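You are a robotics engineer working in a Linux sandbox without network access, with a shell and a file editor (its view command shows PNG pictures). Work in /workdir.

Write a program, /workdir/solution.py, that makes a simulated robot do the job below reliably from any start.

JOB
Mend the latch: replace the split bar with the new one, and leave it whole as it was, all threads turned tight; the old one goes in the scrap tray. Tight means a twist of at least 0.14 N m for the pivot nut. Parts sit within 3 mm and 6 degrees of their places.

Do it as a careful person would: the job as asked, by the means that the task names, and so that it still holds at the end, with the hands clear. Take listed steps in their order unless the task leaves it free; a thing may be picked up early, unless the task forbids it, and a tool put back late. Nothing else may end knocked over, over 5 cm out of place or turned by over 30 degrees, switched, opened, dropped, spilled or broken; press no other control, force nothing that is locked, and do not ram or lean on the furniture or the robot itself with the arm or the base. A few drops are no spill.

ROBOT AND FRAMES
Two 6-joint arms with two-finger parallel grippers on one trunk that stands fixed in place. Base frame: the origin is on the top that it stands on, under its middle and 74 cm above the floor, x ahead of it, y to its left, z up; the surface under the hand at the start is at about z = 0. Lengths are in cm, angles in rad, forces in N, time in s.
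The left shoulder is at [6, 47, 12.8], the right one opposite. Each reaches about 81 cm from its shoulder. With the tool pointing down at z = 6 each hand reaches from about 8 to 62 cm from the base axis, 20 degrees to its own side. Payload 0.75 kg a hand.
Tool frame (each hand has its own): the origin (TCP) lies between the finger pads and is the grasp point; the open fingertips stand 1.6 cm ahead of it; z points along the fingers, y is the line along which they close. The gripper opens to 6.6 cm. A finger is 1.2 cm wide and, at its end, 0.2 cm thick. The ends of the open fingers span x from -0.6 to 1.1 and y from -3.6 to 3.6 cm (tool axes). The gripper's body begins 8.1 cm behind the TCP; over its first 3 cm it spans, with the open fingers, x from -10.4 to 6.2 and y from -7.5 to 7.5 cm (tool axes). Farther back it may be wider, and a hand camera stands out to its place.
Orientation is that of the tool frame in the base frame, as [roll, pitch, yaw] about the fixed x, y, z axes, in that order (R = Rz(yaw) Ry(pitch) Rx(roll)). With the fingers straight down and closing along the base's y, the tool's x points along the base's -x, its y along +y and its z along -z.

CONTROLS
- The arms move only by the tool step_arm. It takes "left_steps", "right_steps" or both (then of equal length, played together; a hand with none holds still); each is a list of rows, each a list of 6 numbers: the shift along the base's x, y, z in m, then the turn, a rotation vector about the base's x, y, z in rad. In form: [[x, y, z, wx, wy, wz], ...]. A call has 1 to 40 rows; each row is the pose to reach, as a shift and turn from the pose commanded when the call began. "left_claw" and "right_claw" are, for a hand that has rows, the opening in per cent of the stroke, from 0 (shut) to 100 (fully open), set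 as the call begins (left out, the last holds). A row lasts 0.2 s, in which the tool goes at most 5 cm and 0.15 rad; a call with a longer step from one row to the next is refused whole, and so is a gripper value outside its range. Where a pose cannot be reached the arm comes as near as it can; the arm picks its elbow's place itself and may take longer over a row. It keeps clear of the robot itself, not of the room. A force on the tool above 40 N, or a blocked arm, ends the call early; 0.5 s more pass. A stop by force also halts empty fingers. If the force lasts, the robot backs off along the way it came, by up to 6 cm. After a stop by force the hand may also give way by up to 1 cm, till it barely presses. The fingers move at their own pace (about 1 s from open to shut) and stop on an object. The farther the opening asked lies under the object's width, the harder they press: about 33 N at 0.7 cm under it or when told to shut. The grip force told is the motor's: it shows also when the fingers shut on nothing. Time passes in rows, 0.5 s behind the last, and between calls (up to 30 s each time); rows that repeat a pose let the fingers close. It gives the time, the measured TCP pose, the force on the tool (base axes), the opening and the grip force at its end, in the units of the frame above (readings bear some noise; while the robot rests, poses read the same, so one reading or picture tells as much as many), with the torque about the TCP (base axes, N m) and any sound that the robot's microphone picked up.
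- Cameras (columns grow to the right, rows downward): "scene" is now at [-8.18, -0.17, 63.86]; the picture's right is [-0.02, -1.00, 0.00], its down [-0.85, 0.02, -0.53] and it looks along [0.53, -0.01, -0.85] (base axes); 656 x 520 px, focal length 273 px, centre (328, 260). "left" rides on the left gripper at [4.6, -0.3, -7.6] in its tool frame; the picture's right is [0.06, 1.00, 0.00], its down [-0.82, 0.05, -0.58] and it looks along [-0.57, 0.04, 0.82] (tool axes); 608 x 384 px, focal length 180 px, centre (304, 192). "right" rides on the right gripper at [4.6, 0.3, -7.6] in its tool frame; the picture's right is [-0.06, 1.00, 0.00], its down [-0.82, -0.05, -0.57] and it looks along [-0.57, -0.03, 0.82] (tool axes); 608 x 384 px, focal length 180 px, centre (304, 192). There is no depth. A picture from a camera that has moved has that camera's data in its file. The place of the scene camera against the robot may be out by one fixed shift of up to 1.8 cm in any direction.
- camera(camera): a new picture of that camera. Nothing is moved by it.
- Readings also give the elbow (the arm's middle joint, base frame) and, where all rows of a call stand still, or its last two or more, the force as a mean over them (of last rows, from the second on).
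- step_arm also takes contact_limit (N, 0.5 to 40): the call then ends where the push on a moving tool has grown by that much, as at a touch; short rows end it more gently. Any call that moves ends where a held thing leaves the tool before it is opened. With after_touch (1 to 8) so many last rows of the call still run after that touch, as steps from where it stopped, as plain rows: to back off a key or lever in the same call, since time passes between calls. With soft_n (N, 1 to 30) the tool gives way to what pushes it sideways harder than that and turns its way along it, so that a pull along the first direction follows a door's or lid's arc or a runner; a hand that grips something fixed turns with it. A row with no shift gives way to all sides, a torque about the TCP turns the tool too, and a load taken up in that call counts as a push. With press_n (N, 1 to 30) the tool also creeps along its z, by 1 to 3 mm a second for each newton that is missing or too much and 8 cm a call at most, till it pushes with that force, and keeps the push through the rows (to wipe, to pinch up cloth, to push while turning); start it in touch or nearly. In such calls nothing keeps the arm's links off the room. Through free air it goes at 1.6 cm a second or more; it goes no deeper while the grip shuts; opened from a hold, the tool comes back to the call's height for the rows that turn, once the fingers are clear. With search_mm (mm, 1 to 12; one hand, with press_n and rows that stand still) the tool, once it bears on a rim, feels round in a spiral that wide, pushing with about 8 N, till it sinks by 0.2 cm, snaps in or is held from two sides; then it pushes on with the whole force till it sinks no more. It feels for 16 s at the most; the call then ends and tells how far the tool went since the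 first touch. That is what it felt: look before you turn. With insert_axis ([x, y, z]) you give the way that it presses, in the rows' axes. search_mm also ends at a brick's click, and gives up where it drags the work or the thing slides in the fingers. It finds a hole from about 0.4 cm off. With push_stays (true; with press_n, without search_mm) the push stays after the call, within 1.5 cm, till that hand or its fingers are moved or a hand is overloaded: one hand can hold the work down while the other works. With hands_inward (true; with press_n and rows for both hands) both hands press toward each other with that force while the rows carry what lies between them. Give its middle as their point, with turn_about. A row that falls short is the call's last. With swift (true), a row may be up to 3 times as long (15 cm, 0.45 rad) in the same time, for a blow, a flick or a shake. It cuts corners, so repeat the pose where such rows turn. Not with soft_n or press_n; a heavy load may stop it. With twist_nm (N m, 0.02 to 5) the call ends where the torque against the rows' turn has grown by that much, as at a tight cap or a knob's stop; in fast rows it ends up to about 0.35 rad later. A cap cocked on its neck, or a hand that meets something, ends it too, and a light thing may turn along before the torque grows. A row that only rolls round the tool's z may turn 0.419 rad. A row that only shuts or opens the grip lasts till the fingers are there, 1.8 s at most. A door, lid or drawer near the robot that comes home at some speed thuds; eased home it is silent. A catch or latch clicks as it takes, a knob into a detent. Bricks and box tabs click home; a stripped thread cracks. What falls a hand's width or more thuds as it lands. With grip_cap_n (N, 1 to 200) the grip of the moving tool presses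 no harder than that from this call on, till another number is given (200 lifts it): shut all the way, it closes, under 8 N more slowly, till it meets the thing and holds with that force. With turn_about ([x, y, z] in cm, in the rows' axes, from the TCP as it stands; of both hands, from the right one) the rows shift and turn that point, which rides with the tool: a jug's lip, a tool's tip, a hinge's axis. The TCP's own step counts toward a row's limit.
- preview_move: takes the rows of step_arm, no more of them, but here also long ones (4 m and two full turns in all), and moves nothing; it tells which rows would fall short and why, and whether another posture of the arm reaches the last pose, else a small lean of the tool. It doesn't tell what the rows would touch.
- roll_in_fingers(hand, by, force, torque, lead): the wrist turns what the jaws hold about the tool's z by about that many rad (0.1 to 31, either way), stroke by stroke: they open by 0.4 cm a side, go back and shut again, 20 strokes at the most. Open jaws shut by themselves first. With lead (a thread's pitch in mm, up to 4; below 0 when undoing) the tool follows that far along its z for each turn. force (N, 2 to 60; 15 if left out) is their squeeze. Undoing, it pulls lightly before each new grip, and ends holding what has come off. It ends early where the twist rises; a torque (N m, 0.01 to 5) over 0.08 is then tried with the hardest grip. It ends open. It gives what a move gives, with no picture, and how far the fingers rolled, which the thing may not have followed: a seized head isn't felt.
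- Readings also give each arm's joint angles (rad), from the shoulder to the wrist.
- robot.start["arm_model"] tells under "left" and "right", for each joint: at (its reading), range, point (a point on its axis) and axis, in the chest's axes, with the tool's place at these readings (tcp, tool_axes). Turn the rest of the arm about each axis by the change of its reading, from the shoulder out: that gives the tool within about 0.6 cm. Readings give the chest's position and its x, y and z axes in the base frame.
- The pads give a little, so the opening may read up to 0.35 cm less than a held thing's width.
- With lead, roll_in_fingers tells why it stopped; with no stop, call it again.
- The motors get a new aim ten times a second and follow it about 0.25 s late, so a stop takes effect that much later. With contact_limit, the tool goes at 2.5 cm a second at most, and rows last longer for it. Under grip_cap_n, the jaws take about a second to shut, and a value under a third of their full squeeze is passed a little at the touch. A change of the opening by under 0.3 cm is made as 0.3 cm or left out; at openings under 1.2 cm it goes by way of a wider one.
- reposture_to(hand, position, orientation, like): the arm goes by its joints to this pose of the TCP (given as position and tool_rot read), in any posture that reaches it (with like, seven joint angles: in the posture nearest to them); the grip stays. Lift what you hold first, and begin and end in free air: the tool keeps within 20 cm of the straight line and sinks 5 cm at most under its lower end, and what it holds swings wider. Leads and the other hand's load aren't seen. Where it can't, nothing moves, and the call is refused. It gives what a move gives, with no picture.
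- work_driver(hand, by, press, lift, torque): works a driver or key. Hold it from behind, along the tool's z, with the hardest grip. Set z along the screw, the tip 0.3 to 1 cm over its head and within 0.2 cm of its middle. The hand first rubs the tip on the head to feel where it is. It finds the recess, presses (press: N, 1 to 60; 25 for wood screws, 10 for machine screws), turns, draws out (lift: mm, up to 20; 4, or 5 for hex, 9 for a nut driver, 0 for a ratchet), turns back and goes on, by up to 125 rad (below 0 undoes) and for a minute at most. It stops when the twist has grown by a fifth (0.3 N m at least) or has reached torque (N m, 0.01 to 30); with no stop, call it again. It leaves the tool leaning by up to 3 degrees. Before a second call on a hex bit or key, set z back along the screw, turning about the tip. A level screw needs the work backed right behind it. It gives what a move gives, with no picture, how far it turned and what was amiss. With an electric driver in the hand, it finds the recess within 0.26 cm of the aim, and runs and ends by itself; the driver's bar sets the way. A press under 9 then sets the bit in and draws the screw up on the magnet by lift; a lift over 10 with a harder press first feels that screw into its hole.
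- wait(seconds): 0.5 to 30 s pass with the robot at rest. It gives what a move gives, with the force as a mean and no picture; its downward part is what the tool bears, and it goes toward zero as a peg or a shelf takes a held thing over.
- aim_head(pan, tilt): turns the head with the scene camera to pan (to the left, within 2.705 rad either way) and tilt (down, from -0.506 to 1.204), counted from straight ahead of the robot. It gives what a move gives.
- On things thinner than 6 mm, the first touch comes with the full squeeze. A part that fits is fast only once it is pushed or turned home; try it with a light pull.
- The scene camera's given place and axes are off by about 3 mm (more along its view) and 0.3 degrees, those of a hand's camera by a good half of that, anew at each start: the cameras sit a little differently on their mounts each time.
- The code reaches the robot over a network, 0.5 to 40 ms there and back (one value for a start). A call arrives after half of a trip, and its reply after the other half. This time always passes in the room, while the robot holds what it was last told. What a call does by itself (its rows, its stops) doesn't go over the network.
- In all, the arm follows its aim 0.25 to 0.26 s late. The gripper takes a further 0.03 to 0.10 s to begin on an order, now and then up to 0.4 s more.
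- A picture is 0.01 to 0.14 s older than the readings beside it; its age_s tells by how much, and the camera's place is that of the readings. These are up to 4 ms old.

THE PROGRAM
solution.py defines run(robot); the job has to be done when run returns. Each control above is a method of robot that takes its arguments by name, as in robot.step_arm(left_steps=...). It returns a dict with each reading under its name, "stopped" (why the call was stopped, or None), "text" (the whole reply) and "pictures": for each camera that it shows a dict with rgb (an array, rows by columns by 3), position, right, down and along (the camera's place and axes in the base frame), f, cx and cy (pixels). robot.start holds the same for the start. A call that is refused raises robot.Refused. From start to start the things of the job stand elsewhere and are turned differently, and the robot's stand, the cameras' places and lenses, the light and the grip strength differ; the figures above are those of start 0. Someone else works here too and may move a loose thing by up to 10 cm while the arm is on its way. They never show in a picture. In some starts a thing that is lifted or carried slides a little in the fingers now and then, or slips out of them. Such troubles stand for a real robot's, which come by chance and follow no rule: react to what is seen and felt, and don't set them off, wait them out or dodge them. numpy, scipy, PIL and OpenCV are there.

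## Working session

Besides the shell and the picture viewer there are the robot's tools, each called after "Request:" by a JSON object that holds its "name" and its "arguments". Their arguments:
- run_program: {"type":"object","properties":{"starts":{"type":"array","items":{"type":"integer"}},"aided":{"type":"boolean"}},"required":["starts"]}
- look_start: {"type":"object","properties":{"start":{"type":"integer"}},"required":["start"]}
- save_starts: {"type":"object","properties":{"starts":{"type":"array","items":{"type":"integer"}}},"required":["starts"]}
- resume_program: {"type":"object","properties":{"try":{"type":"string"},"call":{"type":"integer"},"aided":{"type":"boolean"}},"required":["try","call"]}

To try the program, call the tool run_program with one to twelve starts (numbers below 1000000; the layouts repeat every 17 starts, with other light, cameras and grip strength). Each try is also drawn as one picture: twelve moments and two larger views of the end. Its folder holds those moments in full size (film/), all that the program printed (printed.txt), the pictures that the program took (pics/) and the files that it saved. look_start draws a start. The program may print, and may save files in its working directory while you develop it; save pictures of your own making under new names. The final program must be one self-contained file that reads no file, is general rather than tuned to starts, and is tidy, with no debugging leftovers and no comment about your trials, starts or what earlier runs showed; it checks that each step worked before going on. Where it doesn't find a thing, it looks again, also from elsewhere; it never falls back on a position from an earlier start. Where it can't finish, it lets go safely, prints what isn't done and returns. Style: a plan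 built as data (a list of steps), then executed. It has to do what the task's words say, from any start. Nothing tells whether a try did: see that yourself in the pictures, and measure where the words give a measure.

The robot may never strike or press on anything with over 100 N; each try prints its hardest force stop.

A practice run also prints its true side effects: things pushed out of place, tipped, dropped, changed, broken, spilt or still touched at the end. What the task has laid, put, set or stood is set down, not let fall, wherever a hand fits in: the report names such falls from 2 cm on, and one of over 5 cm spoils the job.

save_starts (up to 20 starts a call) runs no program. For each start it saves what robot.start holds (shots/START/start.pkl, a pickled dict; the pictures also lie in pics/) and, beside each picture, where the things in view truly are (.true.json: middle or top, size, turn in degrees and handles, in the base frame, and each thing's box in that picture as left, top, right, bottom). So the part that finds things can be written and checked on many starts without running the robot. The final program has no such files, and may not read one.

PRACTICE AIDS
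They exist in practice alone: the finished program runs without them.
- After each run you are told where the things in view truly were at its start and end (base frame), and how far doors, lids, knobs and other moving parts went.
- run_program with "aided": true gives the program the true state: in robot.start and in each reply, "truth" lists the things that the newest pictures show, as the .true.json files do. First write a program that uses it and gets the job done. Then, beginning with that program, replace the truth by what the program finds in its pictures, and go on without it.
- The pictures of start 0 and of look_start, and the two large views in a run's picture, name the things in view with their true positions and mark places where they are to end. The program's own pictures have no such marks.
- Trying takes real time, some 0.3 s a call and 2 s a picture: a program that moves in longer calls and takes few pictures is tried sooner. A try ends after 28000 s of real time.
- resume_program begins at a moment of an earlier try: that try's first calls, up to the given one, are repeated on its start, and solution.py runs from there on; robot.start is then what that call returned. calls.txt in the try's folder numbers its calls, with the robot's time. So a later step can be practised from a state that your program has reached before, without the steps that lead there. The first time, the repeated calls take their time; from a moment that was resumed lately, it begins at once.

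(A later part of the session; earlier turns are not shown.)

```bash
cd /workdir && cat runs/009_start1/printed.txt | cut -c1-260 | head -120; ls runs/009_start1
```

```text
#1 l t2 8x[-8.3  21.41  2.47 -0.02 -0.01  0.01]  p [23.56, 35.87, 25.62] r [-3.131, 0.007, -3.141] F [2.9, -3.2, 1.9] T [0.03, -0.09, 0.1] w 6.59 
#2 r t5 11x[-10.24 -27.44   2.58   0.02  -0.01  -0.01]  p [23.98, -36.01, 25.86] r [3.128, 0.005, 3.14] F [2.5, 1.5, 1.8] T [0.01, -0.09, -0.08] w 6.59 
#3 aim_head t6  {'pan': 0.0, 'tilt': 1.0} p [23.97, -36.01, 25.85] r [3.128, 0.005, 3.14] F [2.1, 2.9, 3.0] T [0.03, -0.08, -0.11] w 6.59 
#4 camera scene new bar[14.8, 13.3, 2.0] y68.0 t0 staple[38.3, 2.0, 3.6] y-90.0 t0 nut[37.7, 18.0, 4.9] y-90.0 t0 split bar[37.7, 6.0, 4.2] y-90.0 t0
     fit1 board sup 0.90 ext 138 at [36.77 17.14 -0.19] yaw -0.2 tilt 0.1 change [ 0.24 -0.46 -0.18] [-0.01 -0.06 -0.16]
     fit2 board sup 0.63 ext 91 at [36.7  -4.35 -0.17] yaw 179.9 tilt 0.1 change [-0.23  0.45 -0.17] [ 0.    0.07 -0.14]
     fit3 board sup 0.37 ext 55 at [36.65  8.   -0.02] yaw 179.9 tilt 0.0 change [-0.17 -0.2  -0.02] [-0.01  0.02 -0.09]
     fit4 board sup 0.51 ext 78 at [36.6  26.39  0.08] yaw 0.0 tilt 0.1 change [ 0.1  -2.91  0.06] [ 0.09 -0.02  0.  ]
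     fit5 tray sup 0.90 ext 151 at [ 35.64 -22.84  -0.06] yaw 89.9 tilt 0.2 change [ 0.01 -0.04 -0.06] [-0.01 -0.18 -0.08]
     fit6 tray sup 0.90 ext 151 at [ 35.64 -22.84  -0.06] yaw -90.1 tilt 0.2 change [-0.01  0.04 -0.06] [ 0.01  0.18 -0.08]
     fit7 tray sup 0.47 ext 83 at [ 29.36 -22.82  -0.03] yaw 89.9 tilt 0.2 change [ 0.03 -1.41 -0.03] [-0.04 -0.16 -0.08]
     fit8 tray sup 0.45 ext 80 at [ 29.07 -22.82  -0.04] yaw -90.1 tilt 0.2 change [-0.03  1.12 -0.04] [ 0.03  0.16 -0.1 ]
     fit9 new bar sup 0.96 ext 62 at [13.85 12.54  0.01] yaw 157.9 tilt 0.0 change [ 0.26 -0.21  0.01] [0.01 0.   1.87]
     fit10 new bar sup 0.89 ext 57 at [13.83 12.49  0.02] yaw -22.1 tilt 0.0 change [-0.25  0.15  0.02] [ 0.01 -0.    1.88]
     fit11 new bar sup 0.64 ext 39 at [16.14 18.14 -0.01] yaw 157.8 tilt 0.0 change [ 0.34  0.6  -0.01] [ 0.01 -0.    1.82]
     fit12 new bar sup 0.64 ext 39 at [16.2  18.29 -0.01] yaw -22.2 tilt 0.0 change [-0.35 -0.44 -0.01] [-0.01 -0.    1.84]
#5 l t20 17x[ 13.12 -23.07 -11.95   0.01   0.    -1.58] {'left_claw': 75.75757575757576} p [36.73, 13.45, 12.9] r [-3.103, -0.009, 1.567] F [-5.5, 6.2, -0.5] T [-0.03, 0.04, 0.09] w 5.0 
#6 camera left new bar[14.8, 13.3, 2.0] y68.0 t0 staple[38.3, 2.0, 3.6] y-90.0 t0 nut[37.7, 18.0, 4.9] y-90.0 t0 split bar[37.7, 6.0, 4.2] y-90.0 t0
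     fit13 board sup 0.90 ext 165 at [37.31 16.95 -0.24] yaw 1.4 tilt 2.4 change [ 0.4   0.29 -0.1 ] [-2.17 -1.07  1.55]
True [-0.4  -0.29  0.1 ] [ 2.17  1.07 -1.55]
#7 l t25 20x[ 0.35  4.64 -4.61 -0.04 -0.05 -1.92]  p [37.15, 17.62, 9.05] r [3.114, -0.002, -0.354] F [-0.1, -0.7, 2.6] T [0.01, 0.07, 0.06] w 5.0 
#8 l t26 2x[-0.02 -0.25  0.47 -0.01 -0.03  0.  ]  p [37.3, 17.69, 8.64] r [3.119, -0.016, -0.354] F [4.7, -4.1, -0.3] T [0.02, 0.05, -0.06] w 5.0 
#9 l t27 2x[ 0.13 -0.48  1.12 -0.02 -0.02  0.  ]  p [37.31, 17.45, 9.28] r [3.112, -0.035, -0.354] F [4.0, -3.5, -1.1] T [0.06, 0.0, -0.09] w 5.0 
#10 l t28 2x[-0.18 -0.06  0.12  0.    0.01  0.  ]  p [37.05, 17.45, 9.3] r [3.11, -0.025, -0.354] F [0.3, -0.3, -2.5] T [0.0, -0.08, -0.09] w 5.0 
#11 l t28 2x[ 0.15 -0.05  0.1  -0.   -0.01  0.  ]  p [37.12, 17.36, 9.43] r [3.114, -0.029, -0.345] F [0.5, 1.2, -3.9] T [-0.1, -0.04, -0.04] w 5.0 
off 0.09121715158273064
#12 camera left new bar[14.8, 13.3, 2.0] y68.0 t0 staple[38.3, 2.0, 3.6] y-90.0 t0 nut[37.7, 18.0, 4.9] y-90.0 t0 split bar[37.7, 6.0, 4.2] y-90.0 t0
     fit14 board sup 0.96 ext 133 at [37.06 17.38  0.06] yaw -0.1 tilt 0.2 change [0.29 0.2  0.06] [ 0.25 -0.    0.09]
True [-0.69 -0.49  0.04] [ 1.93  1.07 -1.64]
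     fit15 nut sup 0.80 ext 28 at [36.82 17.12  3.75] yaw -0.2 tilt 0.1 change [ 0.05 -0.02  0.07] [ 0.05  0.06 -0.  ]
#13 l t30 3x[ 0.34  1.   -4.83  0.03  0.02  0.  ]  p [37.55, 17.77, 6.02] r [3.119, -0.033, -0.346] F [0.0, -0.3, 2.4] T [0.0, 0.09, 0.1] w 5.0 
#14 l t31 2x[-0.13 -0.7   0.29 -0.01 -0.   -0.01]  p [37.24, 17.56, 6.01] r [3.119, -0.028, -0.353] F [-2.8, 2.4, 0.5] T [0.03, -0.03, 0.04] w 5.0 
#15 l t32 2x[ 0.43  0.18 -0.05 -0.01 -0.    0.01]  p [37.49, 17.58, 5.93] r [3.114, -0.033, -0.352] F [-3.2, 1.9, 1.5] T [0.03, 0.0, 0.07] w 5.0 
off 0.06152934934202666
#16 camera left new bar[14.8, 13.3, 2.0] y68.0 t0 staple[38.3, 2.0, 3.6] y-90.0 t0 nut[37.7, 18.0, 4.9] y-90.0 t0 split bar[37.7, 6.0, 4.2] y-90.0 t0
     fit16 board sup 1.00 ext 101 at [36.77 17.18 -0.04] yaw -0.1 tilt 0.0 change [ 0.01  0.03 -0.04] [0.01 0.03 0.06]
True [-0.7  -0.52  0.09] [ 1.92  1.04 -1.7 ]
     fit17 nut sup 0.77 ext 38 at [36.83 17.1   3.88] yaw -0.2 tilt 0.1 change [ 0.01 -0.02  0.13] [ 0.07 -0.03  0.  ]
#17 l t33 2x[ 0.18  0.23 -0.03  0.01 -0.    0.01]  p [37.66, 17.76, 5.86] r [3.119, -0.033, -0.353] F [-2.2, 1.5, 1.1] T [0.03, 0.06, -0.05] w 5.0 
#18 l t34 2x[-0.49 -0.42  0.06 -0.    0.01 -0.  ]  p [37.58, 17.69, 5.83] r [3.116, -0.032, -0.344] F [0.1, 0.7, 1.7] T [0.05, -0.06, -0.11] w 5.0 
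#19 l t35 2x[-0.1  -0.07  0.11  0.    0.   -0.01]  p [37.33, 17.67, 5.84] r [3.119, -0.023, -0.346] F [-4.1, 4.0, -0.5] T [-0.06, -0.05, 0.06] w 5.0 
#20 l t36 2x[ 0.38  0.24  0.07 -0.   -0.    0.01]  p [37.44, 17.59, 5.98] r [3.117, -0.026, -0.351] F [-3.3, 2.4, -0.4] T [0.08, 0.07, 0.04] w 5.0 
off 0.10211251780511957
#21 l t37 1x[0. 0. 0. 0. 0. 0.] {'left_claw': 0.0} p [37.53, 17.52, 5.99] r [3.116, -0.03, -0.351] F [-1.7, 2.0, 2.9] T [0.06, 0.13, 0.09] w 3.0 
=== state 21 gripped
#22 l t38 3x[ 0.    0.    0.   -0.    0.    0.04]  p [37.57, 17.51, 5.99] r [3.114, -0.03, -0.32] F [-0.6, 1.6, 4.2] T [0.13, 0.14, -0.17] w 3.0 
#23 l t40 3x[ 0.    0.    0.   -0.    0.    0.04]  p [37.62, 17.48, 5.98] r [3.112, -0.031, -0.283] F [1.0, -0.3, 4.3] T [0.09, 0.2, -0.23] w 3.0 
#24 l t41 3x[ 0.    0.    0.   -0.    0.    0.04]  p [37.63, 17.48, 5.98] r [3.112, -0.028, -0.248] F [-2.2, 2.7, 0.9] T [-0.05, 0.11, -0.31] w 3.0 
#25 l t42 3x[ 0.    0.    0.   -0.    0.    0.04]  p [37.65, 17.48, 5.98] r [3.112, -0.028, -0.21] F [0.3, -0.3, 4.6] T [0.05, 0.17, -0.33] w 3.0 
#26 l t43 3x[ 0.    0.    0.   -0.    0.    0.04]  p [37.66, 17.48, 5.98] r [3.11, -0.026, -0.176] F [-1.5, 1.7, 2.3] T [-0.01, -0.1, -0.34] w 3.0 
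#27 l t44 3x[ 0.    0.    0.   -0.    0.    0.04]  p [37.66, 17.49, 5.98] r [3.11, -0.026, -0.136] F [-0.2, 1.3, 1.3] T [-0.07, -0.11, -0.34] w 3.0 
#28 l t46 7x[ 0.    0.    0.   -0.05  0.09  2.63]  p [37.28, 17.63, 5.99] r [-3.136, -0.011, 2.5] F [-6.5, 5.5, 0.1] T [-0.17, -0.07, -0.11] w 3.0 
#29 l t48 7x[ 0.    0.    0.   -0.05  0.09  2.63]  p [37.53, 17.34, 6.04] r [3.121, -0.037, -1.15] F [2.5, -3.0, 5.4] T [0.0, 0.36, -0.1] w 3.0 
miss [-0.06  0.32 -0.13  0.02 -0.02  0.8 ]
#30 l t50 5x[0. 0. 0. 0. 0. 0.] {'press_n': 4, 'insert_axis': [0, 0, 1]} p [37.53, 17.35, 6.07] r [3.123, -0.039, -1.141] F [2.8, -3.8, -14.4] T [-0.3, -0.22, -0.11] w 3.0 
#31 l t51 2x[0. 0. 0. 0. 0. 0.]  p [37.53, 17.35, 6.07] r [3.122, -0.037, -1.141] F [3.1, -3.7, -14.4] T [-0.28, -0.23, -0.1] w 3.0 
#32 l t52 1x[0. 0. 0. 0. 0. 0.] {'left_claw': 69.69696969696969} p [37.34, 17.64, 6.12] r [3.116, -0.023, -1.141] F [0.8, -0.8, -3.7] T [-0.02, -0.06, -0.04] w 4.59 
#33 l t54 7x[ 0.    0.    0.   -0.05 -0.08 -2.75]  p [37.64, 17.86, 7.1] r [-3.086, -0.05, 2.419] F [-4.5, 4.9, -0.4] T [-0.02, -0.02, 0.08] w 4.59 
#34 l t56 7x[ 0.    0.    0.   -0.05 -0.08 -2.75]  p [37.77, 17.64, 6.46] r [3.14, -0.005, -0.344] F [5.7, -5.1, -0.3] T [0.03, -0.01, 0.04] w 4.59 
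miss [-0.3   0.02 -0.55 -0.03 -0.01 -0.  ]
#35 l t57 2x[-0.4   0.11 -0.05 -0.04 -0.02 -0.  ]  p [37.38, 17.73, 6.4] r [3.117, -0.035, -0.353] F [5.8, -5.6, -1.2] T [0.03, 0.07, 0.02] w 4.59 
#36 l t58 2x[ 0.32 -0.28 -0.5  -0.    0.    0.01]  p [37.43, 17.55, 6.41] r [3.108, -0.04, -0.351] F [-1.5, 1.6, 0.1] T [0.1, 0.0, -0.05] w 4.59 
#37 l t59 2x[ 0.06  0.13 -0.5   0.01  0.01  0.  ]  p [37.42, 17.63, 6.09] r [3.112, -0.033, -0.349] F [-5.5, 3.5, 0.1] T [0.0, -0.04, -0.08] w 4.59 
#38 l t60 2x[ 0.05  0.03 -0.18  0.01  0.    0.  ]  p [37.53, 17.68, 5.78] r [3.121, -0.024, -0.344] F [-6.0, 4.1, 0.4] T [0.0, -0.11, -0.06] w 4.59 
off 0.14742143908588667
#39 l t61 1x[0. 0. 0. 0. 0. 0.] {'left_claw': 0.0} p [37.45, 17.53, 5.83] r [3.117, -0.023, -0.34] F [-3.8, 3.0, 2.5] T [-0.09, -0.09, 0.05] w 3.03 
=== state 39 second
#40 l t63 7x[ 0.    0.    0.   -0.03  0.09  2.75]  p [37.45, 17.51, 5.88] r [-3.131, -0.011, 2.395] F [-3.5, 4.4, 2.4] T [-0.35, 0.18, -0.09] w 3.0 
#41 l t65 7x[ 0.    0.    0.   -0.03  0.09  2.75]  p [37.49, 17.51, 5.98] r [3.121, -0.033, -1.129] F [-1.9, 0.2, 6.2] T [-0.11, 0.45, -0.07] w 3.0 
miss [-0.02  0.15 -0.07  0.01 -0.02  0.78]
#42 l t66 5x[0. 0. 0. 0. 0. 0.] {'press_n': 4, 'insert_axis': [0, 0, 1]} p [37.48, 17.5, 6.01] r [3.122, -0.03, -1.127] F [-2.0, 2.0, -13.8] T [-0.29, -0.11, -0.07] w 3.0 
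rise 0.02999999999999936
#43 l t72 25x[-0.48 -0.01 -0.28  0.02 -0.09 -2.82]  p [37.42, 17.55, 6.03] r [-3.126, -0.017, 2.351] F [-0.3, 1.5, -12.1] T [-0.29, -0.16, 0.14] w 3.0 
#44 l t77 24x[-0.01  0.17 -0.12 -0.01 -0.06 -2.71]  p [37.49, 17.48, 6.0] r [3.124, -0.007, -0.365] F [3.6, -2.4, -8.9] T [-0.13, -0.2, 0.09] w 3.0 
#45 l t78 1x[0. 0. 0. 0. 0. 0.] {'left_claw': 69.69696969696969} p [37.25, 17.72, 6.02] r [3.129, 0.009, -0.365] F [2.1, -0.9, -2.1] T [-0.07, -0.03, -0.01] w 4.59 
#46 l t79 7x[ 0.    0.    0.   -0.02 -0.03 -2.75]  p [37.17, 17.67, 6.05] r [3.124, 0.007, -0.647] F [1.1, -1.6, -0.7] T [-0.01, 0.02, 0.07] w 4.59 
#47 l t80 7x[ 0.    0.    0.   -0.02 -0.03 -2.75]  p [37.19, 17.69, 6.06] r [3.127, 0.007, -0.656] F [2.2, -2.4, -0.1] T [0.0, 0.05, 0.08] w 4.59 
#48 l t81 4x[ 0.51  0.22 -0.04 -0.03 -0.03  0.32]  p [37.65, 17.63, 5.95] r [3.129, -0.024, -0.359] F [5.8, -5.4, -0.9] T [0.0, 0.11, -0.06] w 4.59 
#49 l t82 2x[-0.18  0.03  0.07 -0.01 -0.    0.01]  p [37.41, 17.68, 5.96] r [3.121, -0.033, -0.349] F [5.5, -5.7, -0.6] T [0.07, 0.02, -0.09] w 4.59 
off 0.09073000329038573
#50 camera left new bar[14.8, 13.3, 2.0] y68.0 t0 staple[38.3, 2.0, 3.6] y-90.0 t0 nut[37.7, 18.0, 5.0] y-129.0 t0 split bar[37.7, 6.0, 4.2] y-90.0 t0
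     fit18 board sup 1.00 ext 98 at [36.76 17.12  0.05] yaw -0.2 tilt 0.0 change [-0.01 -0.02  0.05] [-0.03  0.   -0.  ]
     fit19 nut sup 0.79 ext 38 at [36.83 17.11  4.  ] yaw -0.2 tilt 0.0 change [0.   0.01 0.12] [-0.11 -0.05  0.  ]
#51 l t83 1x[0. 0. 0. 0. 0. 0.] {'left_claw': 0.0} p [37.35, 17.56, 5.95] r [3.114, -0.037, -0.347] F [5.2, -5.6, -0.3] T [0.24, -0.04, -0.01] w 3.0 
=== state 51 stroke
#52 l t85 7x[ 0.    0.    0.   -0.08  0.12  2.75]  p [37.48, 17.48, 6.01] r [-3.135, 0.021, 2.395] F [2.1, -4.0, -4.0] T [-0.26, -0.12, -0.11] w 3.0 
#53 l t87 7x[ 0.    0.    0.   -0.08  0.12  2.75]  p [37.44, 17.64, 6.1] r [3.131, -0.049, -1.136] F [3.8, -4.1, 0.3] T [-0.17, -0.02, -0.06] w 3.0 
miss [ 0.03  0.   -0.03  0.02 -0.    0.79]
#54 l t89 5x[0. 0. 0. 0. 0. 0.] {'press_n': 4, 'insert_axis': [0, 0, 1]} p [37.43, 17.64, 6.13] r [3.131, -0.049, -1.127] F [5.6, -6.0, -13.5] T [-0.19, -0.12, -0.05] w 3.0 
rise 0.03000000000000025
#55 l t94 25x[ 0.32 -0.21  0.21  0.07 -0.13 -2.82]  p [37.5, 17.47, 6.14] r [-3.122, 0.003, 2.346] F [1.1, -1.9, -18.5] T [-0.26, -0.26, 0.13] w 3.0 
#56 l t100 24x[-0.3   0.01 -0.07  0.01 -0.08 -2.71]  p [37.42, 17.54, 6.2] r [3.118, 0.017, -0.361] F [4.0, -3.5, -14.7] T [-0.16, -0.26, 0.12] w 3.0 
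#57 l t101 2x[ 0.04  0.1  -0.13 -0.02 -0.04  0.01]  p [37.38, 17.55, 6.22] r [3.117, -0.016, -0.364] F [8.7, -7.6, -6.5] T [0.04, 0.17, -0.03] w 3.0 
#58 l t102 1x[0. 0. 0. 0. 0. 0.] {'left_claw': 69.69696969696969} p [37.38, 17.67, 6.58] r [3.119, -0.019, -0.36] F [5.0, -4.6, -1.0] T [0.09, 0.05, 0.02] w 4.59 
#59 l t102 7x[ 0.    0.    0.    0.04 -0.09 -2.75]  p [37.37, 17.65, 6.59] r [3.124, -0.026, -0.651] F [4.4, -5.2, -2.5] T [0.07, 0.01, 0.05] w 4.59 
#60 l t103 7x[ 0.    0.    0.    0.04 -0.09 -2.75]  p [37.33, 17.69, 6.6] r [3.128, -0.024, -0.66] F [2.8, -0.8, -2.8] T [-0.11, -0.03, 0.0] w 4.59 
#61 l t104 4x[ 0.4   0.23 -0.41 -0.01  0.    0.32]  p [37.63, 17.67, 6.44] r [3.124, -0.039, -0.356] F [4.8, -4.6, -0.1] T [0.03, 0.06, -0.08] w 4.59 
#62 l t106 2x[-0.25  0.05 -1.02  0.01  0.03  0.01]  p [37.46, 17.66, 6.24] r [3.119, -0.032, -0.342] F [-1.9, 0.0, 1.1] T [0.02, -0.05, -0.02] w 4.59 
off 0.07576187222490703
#63 camera left new bar[14.8, 13.3, 2.0] y68.0 t0 staple[38.3, 2.0, 3.6] y-90.0 t0 nut[37.7, 18.0, 5.0] y-128.0 t0 split bar[37.7, 6.0, 4.2] y-90.0 t0
     fit20 board sup 1.00 ext 101 at [36.77 17.12 -0.04] yaw -0.1 tilt 0.0 change [-0.01 -0.02 -0.04] [-0.02 -0.03  0.01]
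     fit21 nut sup 0.77 ext 37 at [36.85 17.1   4.05] yaw -0.2 tilt 0.1 change [ 0.02 -0.01  0.05] [-0.06 -0.02  0.  ]
#64 l t107 1x[0. 0. 0. 0. 0. 0.] {'left_claw': 0.0} p [37.41, 17.54, 6.21] r [3.115, -0.031, -0.34] F [-2.0, 0.1, 1.7] T [0.0, -0.18, 0.05] w 3.0 
=== state 64 stroke
#65 l t109 7x[ 0.    0.    0.   -0.02  0.07  2.75]  p [37.45, 17.49, 6.25] r [-3.134, 0.004, 2.396] F [-1.7, -0.5, -0.6] T [-0.35, -0.04, -0.1] w 3.0 
#66 l t111 7x[ 0.    0.    0.   -0.02  0.07  2.75]  p [37.46, 17.57, 6.27] r [3.124, -0.041, -1.134] F [2.5, -2.3, 8.3] T [0.07, 0.16, -0.1] w 3.0 
miss [ 0.    0.06 -0.13  0.02 -0.01  0.79]
#67 l t112 5x[0. 0. 0. 0. 0. 0.] {'press_n': 4, 'insert_axis': [0, 0, 1]} p [37.45, 17.58, 6.3] r [3.124, -0.04, -1.128] F [2.6, -3.1, -14.3] T [-0.26, -0.37, -0.07] w 3.0 
rise 0.03000000000000025
#68 l t118 25x[-0.27 -0.25 -0.11  0.01 -0.08 -2.82]  p [37.48, 17.49, 6.29] r [-3.126, -0.01, 2.356] F [6.1, -5.2, -8.9] T [-0.16, -0.29, 0.17] w 3.0 
#69 l t123 24x[-0.08  0.19 -0.15  0.   -0.07 -2.7 ]  p [37.46, 17.52, 6.3] r [3.122, -0.026, -0.346] F [4.7, -3.3, -10.5] T [-0.26, -0.32, 0.16] w 3.0 
#70 l t124 1x[0. 0. 0. 0. 0. 0.] {'left_claw': 69.69696969696969} p [37.04, 17.86, 6.31] r [3.133, 0.0, -0.354] F [1.1, -2.4, -1.1] T [0.07, 0.03, 0.08] w 4.59 
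#71 l t125 7x[ 0.    0.    0.    0.   -0.04 -2.75]  p [36.98, 17.81, 6.34] r [3.131, -0.002, -0.655] F [1.2, 0.8, -1.5] T [-0.03, -0.04, 0.06] w 4.59 
#72 l t126 7x[ 0.    0.    0.    0.   -0.04 -2.75]  p [36.83, 17.66, 6.3] r [3.135, -0.004, -0.667] F [0.4, 0.0, -2.0] T [-0.03, -0.01, 0.09] w 4.59 
#73 l t127 4x[ 0.78  0.12 -0.04 -0.03 -0.01  0.33]  p [37.47, 17.38, 6.3] r [3.124, -0.035, -0.358] F [4.5, -4.2, 0.3] T [-0.02, 0.04, -0.07] w 4.59 
#74 l t128 2x[-0.01  0.24 -0.05 -0.01  0.01  0.  ]  p [37.52, 17.72, 6.09] r [3.123, -0.028, -0.344] F [5.9, -5.4, -2.2] T [0.09, 0.02, 0.04] w 4.59 
#75 l t129 2x[-0.05 -0.1   0.16 -0.01  0.   -0.  ]  p [37.41, 17.71, 6.09] r [3.117, -0.024, -0.342] F [3.6, -4.3, -1.8] T [-0.02, -0.08, 0.06] w 4.59 
#76 l t130 2x[ 0.17 -0.63  0.55 -0.01 -0.02 -0.02]  p [37.66, 17.52, 6.38] r [3.115, -0.036, -0.351] F [-0.6, 0.8, -4.2] T [-0.04, -0.02, 0.13] w 4.59 
#77 l t131 2x[-0.45  0.28 -0.37  0.01  0.01  0.01]  p [37.48, 17.54, 6.34] r [3.11, -0.033, -0.347] F [5.9, -5.2, -1.1] T [0.11, 0.01, -0.02] w 4.59 
off 0.12331169630548121
calls.txt
film
film.png
fit_001.jpg
fit_001.pkl
fit_002.jpg
fit_002.pkl
fit_003.jpg
fit_003.pkl
fit_004.jpg
fit_004.pkl
fit_005.jpg
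fit_005.pkl
fit_006.jpg
fit_006.pkl
fit_007.jpg
fit_007.pkl
fit_008.jpg
fit_008.pkl
fit_009.jpg
fit_009.pkl
fit_010.jpg
fit_010.pkl
fit_011.jpg
fit_011.pkl
fit_012.jpg
fit_012.pkl
fit_013.jpg
fit_013.pkl
fit_014.jpg
fit_014.pkl
fit_015.jpg
fit_015.pkl
fit_016.jpg
fit_016.pkl
fit_017.jpg
fit_017.pkl
fit_018.jpg
fit_018.pkl
fit_019.jpg
fit_019.pkl
fit_020.jpg
fit_020.pkl
fit_021.jpg
fit_021.pkl
fit_022.jpg
fit_022.pkl
fit_023.jpg
fit_023.pkl
fit_024.jpg
fit_024.pkl
fit_025.jpg
fit_025.pkl
fit_026.jpg
fit_026.pkl
fit_027.jpg
fit_027.pkl
fit_028.jpg
fit_028.pkl
fit_029.jpg
fit_029.pkl
fit_030.jpg
fit_030.pkl
fit_031.jpg
fit_031.pkl
fit_032.jpg
fit_032.pkl
fit_033.jpg
fit_033.pkl
pics
printed.txt
shot_004.pkl
shot_006.pkl
shot_012.pkl
shot_016.pkl
shot_050.pkl
shot_063.pkl
shot_078.pkl
shot_097.pkl
shot_109.pkl
shot_121.pkl
shot_134.pkl
shot_145.pkl
shot_147.pkl
solution.py
state_021.pkl
state_039.pkl
state_051.pkl
state_064.pkl
state_079.pkl
state_098.pkl
state_110.pkl
state_122.pkl
state_135.pkl
state_146.pkl
state_147.pkl
```

View /workdir/start0/pics/000_scene.png

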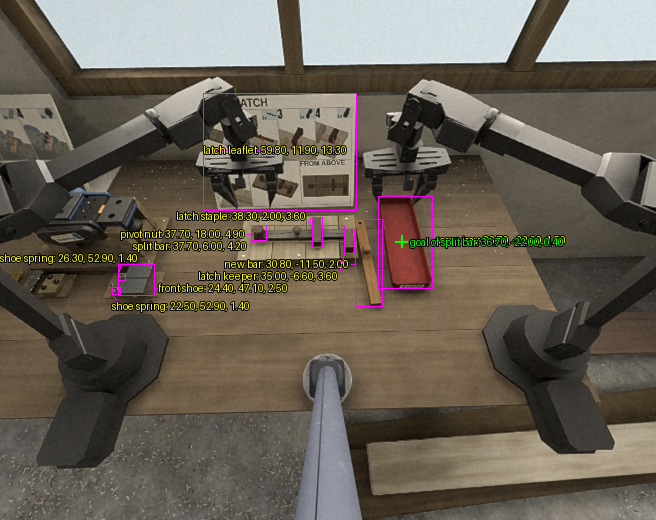

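View /workdir/runs/009_start1/film.png

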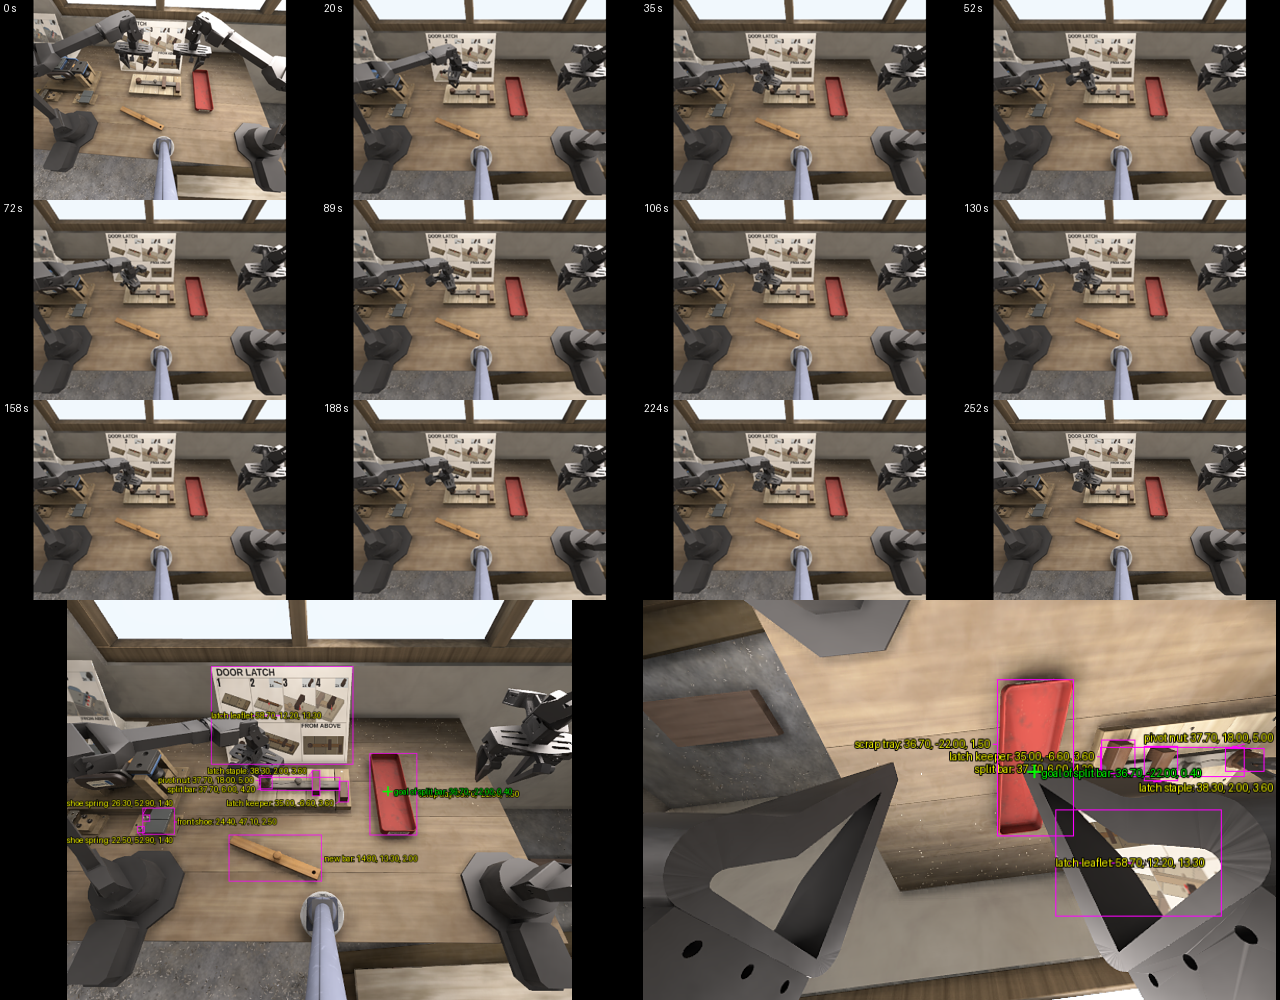

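```bash
cd /workdir && ls v | head -80; cat dev/e4.py dev/e5.py dev/e6.py; cat dev/lib0.py
```

```text
a.png
b.png
c.png
m0.png
m1.png
m2.png
def run(robot):
    b = Bot(robot); L='left'
    z=6.8
    for i in range(12):
        b.goto(L, [37.75, 17.35, z], down(-90), it=2, claw=68)
        b.rel(L, [0,0,0], claw=0, hold=0)
        b.rel(L, [0,0,0.05], [0,0,np.pi*0.99], wstep=0.3)
        p0,_=b.pose(L)
        b.rel(L, [0,0,0.9], step=0.3)
        p1,_=b.pose(L)
        b.pic('scene'); b.truth('pivot nut')
        if p1[2]-p0[2]>0.5 and b.last['left_wrist_force'][2]>-7: break
        b.rel(L, [0,0,-0.9], step=0.9)
        b.rel(L, [0,0,0], claw=68, hold=0)
        b.rel(L, [0,0,0], [0,0,-np.pi*0.99], wstep=0.4)
        z+=0.06
    b.rel(L, [0,0,4], step=0.5)
    b.pic(L); b.truth('pivot nut')
    b.goto(L, [37.7, 18, 11], down(0))
    b.pic(L); b.truth('pivot nut')
    b.goto(L, [25, 22, 8], down(0), it=2)
    b.goto(L, [25, 22, 1.5], down(0), contact_limit=6)
    b.pic(L); b.truth('pivot nut')
    b.rel(L, [0,0,0], claw=80, hold=0)
    b.rel(L, [0,0,6])
    b.pic(L); b.truth('pivot nut')
    b.goto(L, [37.7, 18, 9], down(0), claw=100)
    b.pic(L)
    b.goto(L, [38.3, 1.6, 9], down(0), it=2, claw=70)
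    b.pic(L)
    b.goto(L, [38.3, 1.6, 4.7], down(0), it=2)
    b.pic(L)
    b.rel(L, [0,0,0], claw=0, hold=0)
    b.pic(L)
    for i in range(6):
        b.rel(L, [0,0,0.6], step=0.3)
        b.pic(L); b.truth('latch staple')
def run(robot):
    b = Bot(robot); L='left'; Rr='right'
    b.rel(L, [0,0,5])
    b.goto(L, [25, 6, 14], down(0, 0, -50), it=2)
    b.goto(Rr, [25, -20, 12], down(90, 50), it=1)
    b.goto(Rr, [25, -5, 6], down(90, 75), it=2)
    b.pic(Rr); b.pic('scene')
    b.goto(Rr, [25, -2, 7], down(90, 85), it=2)
    b.pic(Rr)
    b.goto(Rr, [25, -20, 12], down(90, 50), it=1)
    b.goto(Rr, [25, -35, 25], down())
    b.goto(L, [22, 12, 8], down(0), it=2)
    b.pic(L)
    b.goto(L, [22, 12, 2.0], down(0), contact_limit=6)
    b.pic(L); b.truth('latch staple')
    b.rel(L, [0,0,0], claw=70, hold=0)
    b.rel(L, [0,0,5])
    b.pic(L); b.truth('latch staple')
    b.goto(L, [37.7, 11.5, 11], down(-90), it=2)
    b.pic(L)
    b.goto(L, [37.7, 11.5, 4.1], down(-90), it=2)
    b.pic(L)
    b.rel(L, [0,0,0], claw=0, hold=0)
    b.pic(L); b.truth('split bar')
    b.rel(L, [0,0,0.2], [0,0,np.radians(3.5)], wstep=0.02, turn_about=[0,6,0])
    b.pic(L); b.truth('split bar')
    b.rel(L, [0,0,0.2], [0,0,np.radians(3.5)], wstep=0.02, turn_about=[-0.35,6,0])
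    b.pic(L); b.truth('split bar')
    for i in range(5):
        b.rel(L, [0,0,0.8], step=0.3)
        b.pic(L); b.truth('split bar')
def run(robot):
    b = Bot(robot); L='left'; Rr='right'
    b.rel(L, [0,0,5])
    b.goto(L, [16, 9, 9], down(-90), it=2)
    b.pic(L); b.truth('split bar')
    b.goto(L, [16, 9, 1.0], down(-90), contact_limit=6)
    b.pic(L); b.truth('split bar')
    b.rel(L, [0,0,0], claw=70, hold=0)
    b.rel(L, [0,0,6])
    b.pic(L); b.truth('split bar')
    for p, R, c in [([37.7, 12, 12], down(-90), 100), ([37.7, 4, 9], down(-90), 100), ([37.7, 20, 9], down(-90), 100),
                 ([37.7, 8, 9], down(90), 100), ([37.7, 14, 8.5], down(90), 100), ([36, 2, 7], down(0), 100), ([40, 2, 9], down(0), 100),
                 ([36, 18, 9], down(0), 100), ([33, 8, 14], down(0), 100), ([28, 3, 5], down(0), 100),
                 ([28, 8, 20], down(0), 70), ([28, 8, 20], down(0), 45), ([28, 8, 20], down(0), 20), ([28, 8, 20], down(0), 0)]:
        b.goto(L, p, R, claw=c)
        b.pic(L)
    b.goto(L, [30, 20, 25], down(0, 80), claw=100)
    for c in (100, 70, 45, 20, 0):
        b.rel(L, [0,0,0], claw=c, hold=0); b.pic(L)
    b.goto(L, [25, 30, 25], down(0), claw=100)
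    for p, R, c in [([37.7, -8, 12], down(90), 100), ([37.7, -3, 9], down(90), 100), ([36, -6, 10], down(0), 100), ([37, -11.5, 7], down(0), 100), 
                    ([37, -11.5, 7], down(-170), 100), ([30, -11.5, 14], down(90), 100), ([30, -22, 14], down(0), 100), ([30, -22, 20], down(0), 100)]:
        b.goto(Rr, p, R, claw=c)
        b.pic(Rr)
    b.goto(Rr, [30, -20, 25], down(0, 80), claw=100)
    for c in (100, 70, 45, 20, 0):
        b.rel(Rr, [0,0,0], claw=c, hold=0); b.pic(Rr)
    b.goto(Rr, [25, -35, 25], down(), claw=100)
    b.pic('scene')
    print(robot.preview_move(left_steps=[[0.12,-0.45,-0.2,0,0,0]])['text'])
import numpy as np, pickle, time
from scipy.spatial.transform import Rotation as Rot

def down(yaw=0.0, pitch=0.0, roll=0.0):
    """fingers down; yaw about z (deg); pitch>0 points the fingers forward"""
    base = np.diag([-1.0, 1.0, -1.0])
    return Rot.from_euler('z', yaw, degrees=True).as_matrix() @ Rot.from_euler('y', -pitch, degrees=True).as_matrix() @ Rot.from_euler('x', roll, degrees=True).as_matrix() @ base

class Bot:
    def __init__(s, robot):
        s.r = robot; s.last = dict(robot.start); s.n = 0; s.log=[]
    def take(s, rep):
        s.last.update({k: v for k, v in rep.items()})
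        return rep
    def pose(s, h):
        return np.array(s.last[h + '_position'], float), Rot.from_euler('xyz', s.last[h + '_tool_rot']).as_matrix()
    def rel(s, h, d, w=(0, 0, 0), step=2.5, wstep=0.12, hold=1, claw=None, **kw):
        d = np.array(d, float); w = np.array(w, float)
        n = int(max(1, np.ceil(np.linalg.norm(d) / step), np.ceil(np.linalg.norm(w) / wstep)))
        rows = [list(d * k / n / 100) + list(w * k / n) for k in range(1, n + 1)]
        rows += [rows[-1]] * hold
        a = {h + '_steps': [[float(x) for x in r] for r in rows]}
        if claw is not None: a[h + '_claw'] = claw
        rep = s.take(s.r.step_arm(**a, **kw))
        s.show(h, 'rel %s %s %s' % (np.round(d, 2), np.round(w, 3), kw), rep)
        return rep
    def show(s, h, tag, rep):
        print(tag, '| t', rep.get('t'), 'p', rep.get(h + '_position'), 'r', rep.get(h + '_tool_rot'), 'F', rep.get(h + '_wrist_force'), 'T', rep.get(h + '_ft_torque'), 'w', rep.get(h + '_width'), 'g', rep.get(h + '_gripper_force'), 'stop', rep.get('stopped'), [l for l in rep['text'].split('\n') if not l.startswith(('t:', 'left', 'right', 'chest', 'head'))])
    def goto(s, h, p, R, it=1, **kw):
        for i in range(it):
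            p0, R0 = s.pose(h)
            rep = s.rel(h, np.array(p) - p0, Rot.from_matrix(R @ R0.T).as_rotvec(), **kw)
        return rep
    def pic(s, c, tag=''):
        rep = s.take(s.r.camera(camera=c))
        d = dict(s.last); d.update(rep); d['tag'] = tag
        pickle.dump(d, open('shot_%03d_%s.pkl' % (s.n, c), 'wb')); s.n += 1
        return rep['pictures'][c]

    def call(s, h, name, **kw):
        rep = s.take(getattr(s.r, name)(**kw))
        s.show(h, '%s %s' % (name, kw), rep)
        known = ('t:', 'left_', 'right_', 'chest', 'head', 'left joints', 'right joints')
        print('   TEXT:', [l for l in rep['text'].split('\n') if not l.startswith(known)])
        return rep
    def truth(s, *names):
        print('   truth', [(t['name'], t.get('centre'), t['yaw'], t.get('tilt')) for t in s.last.get('truth', []) if t['name'] in names])
```

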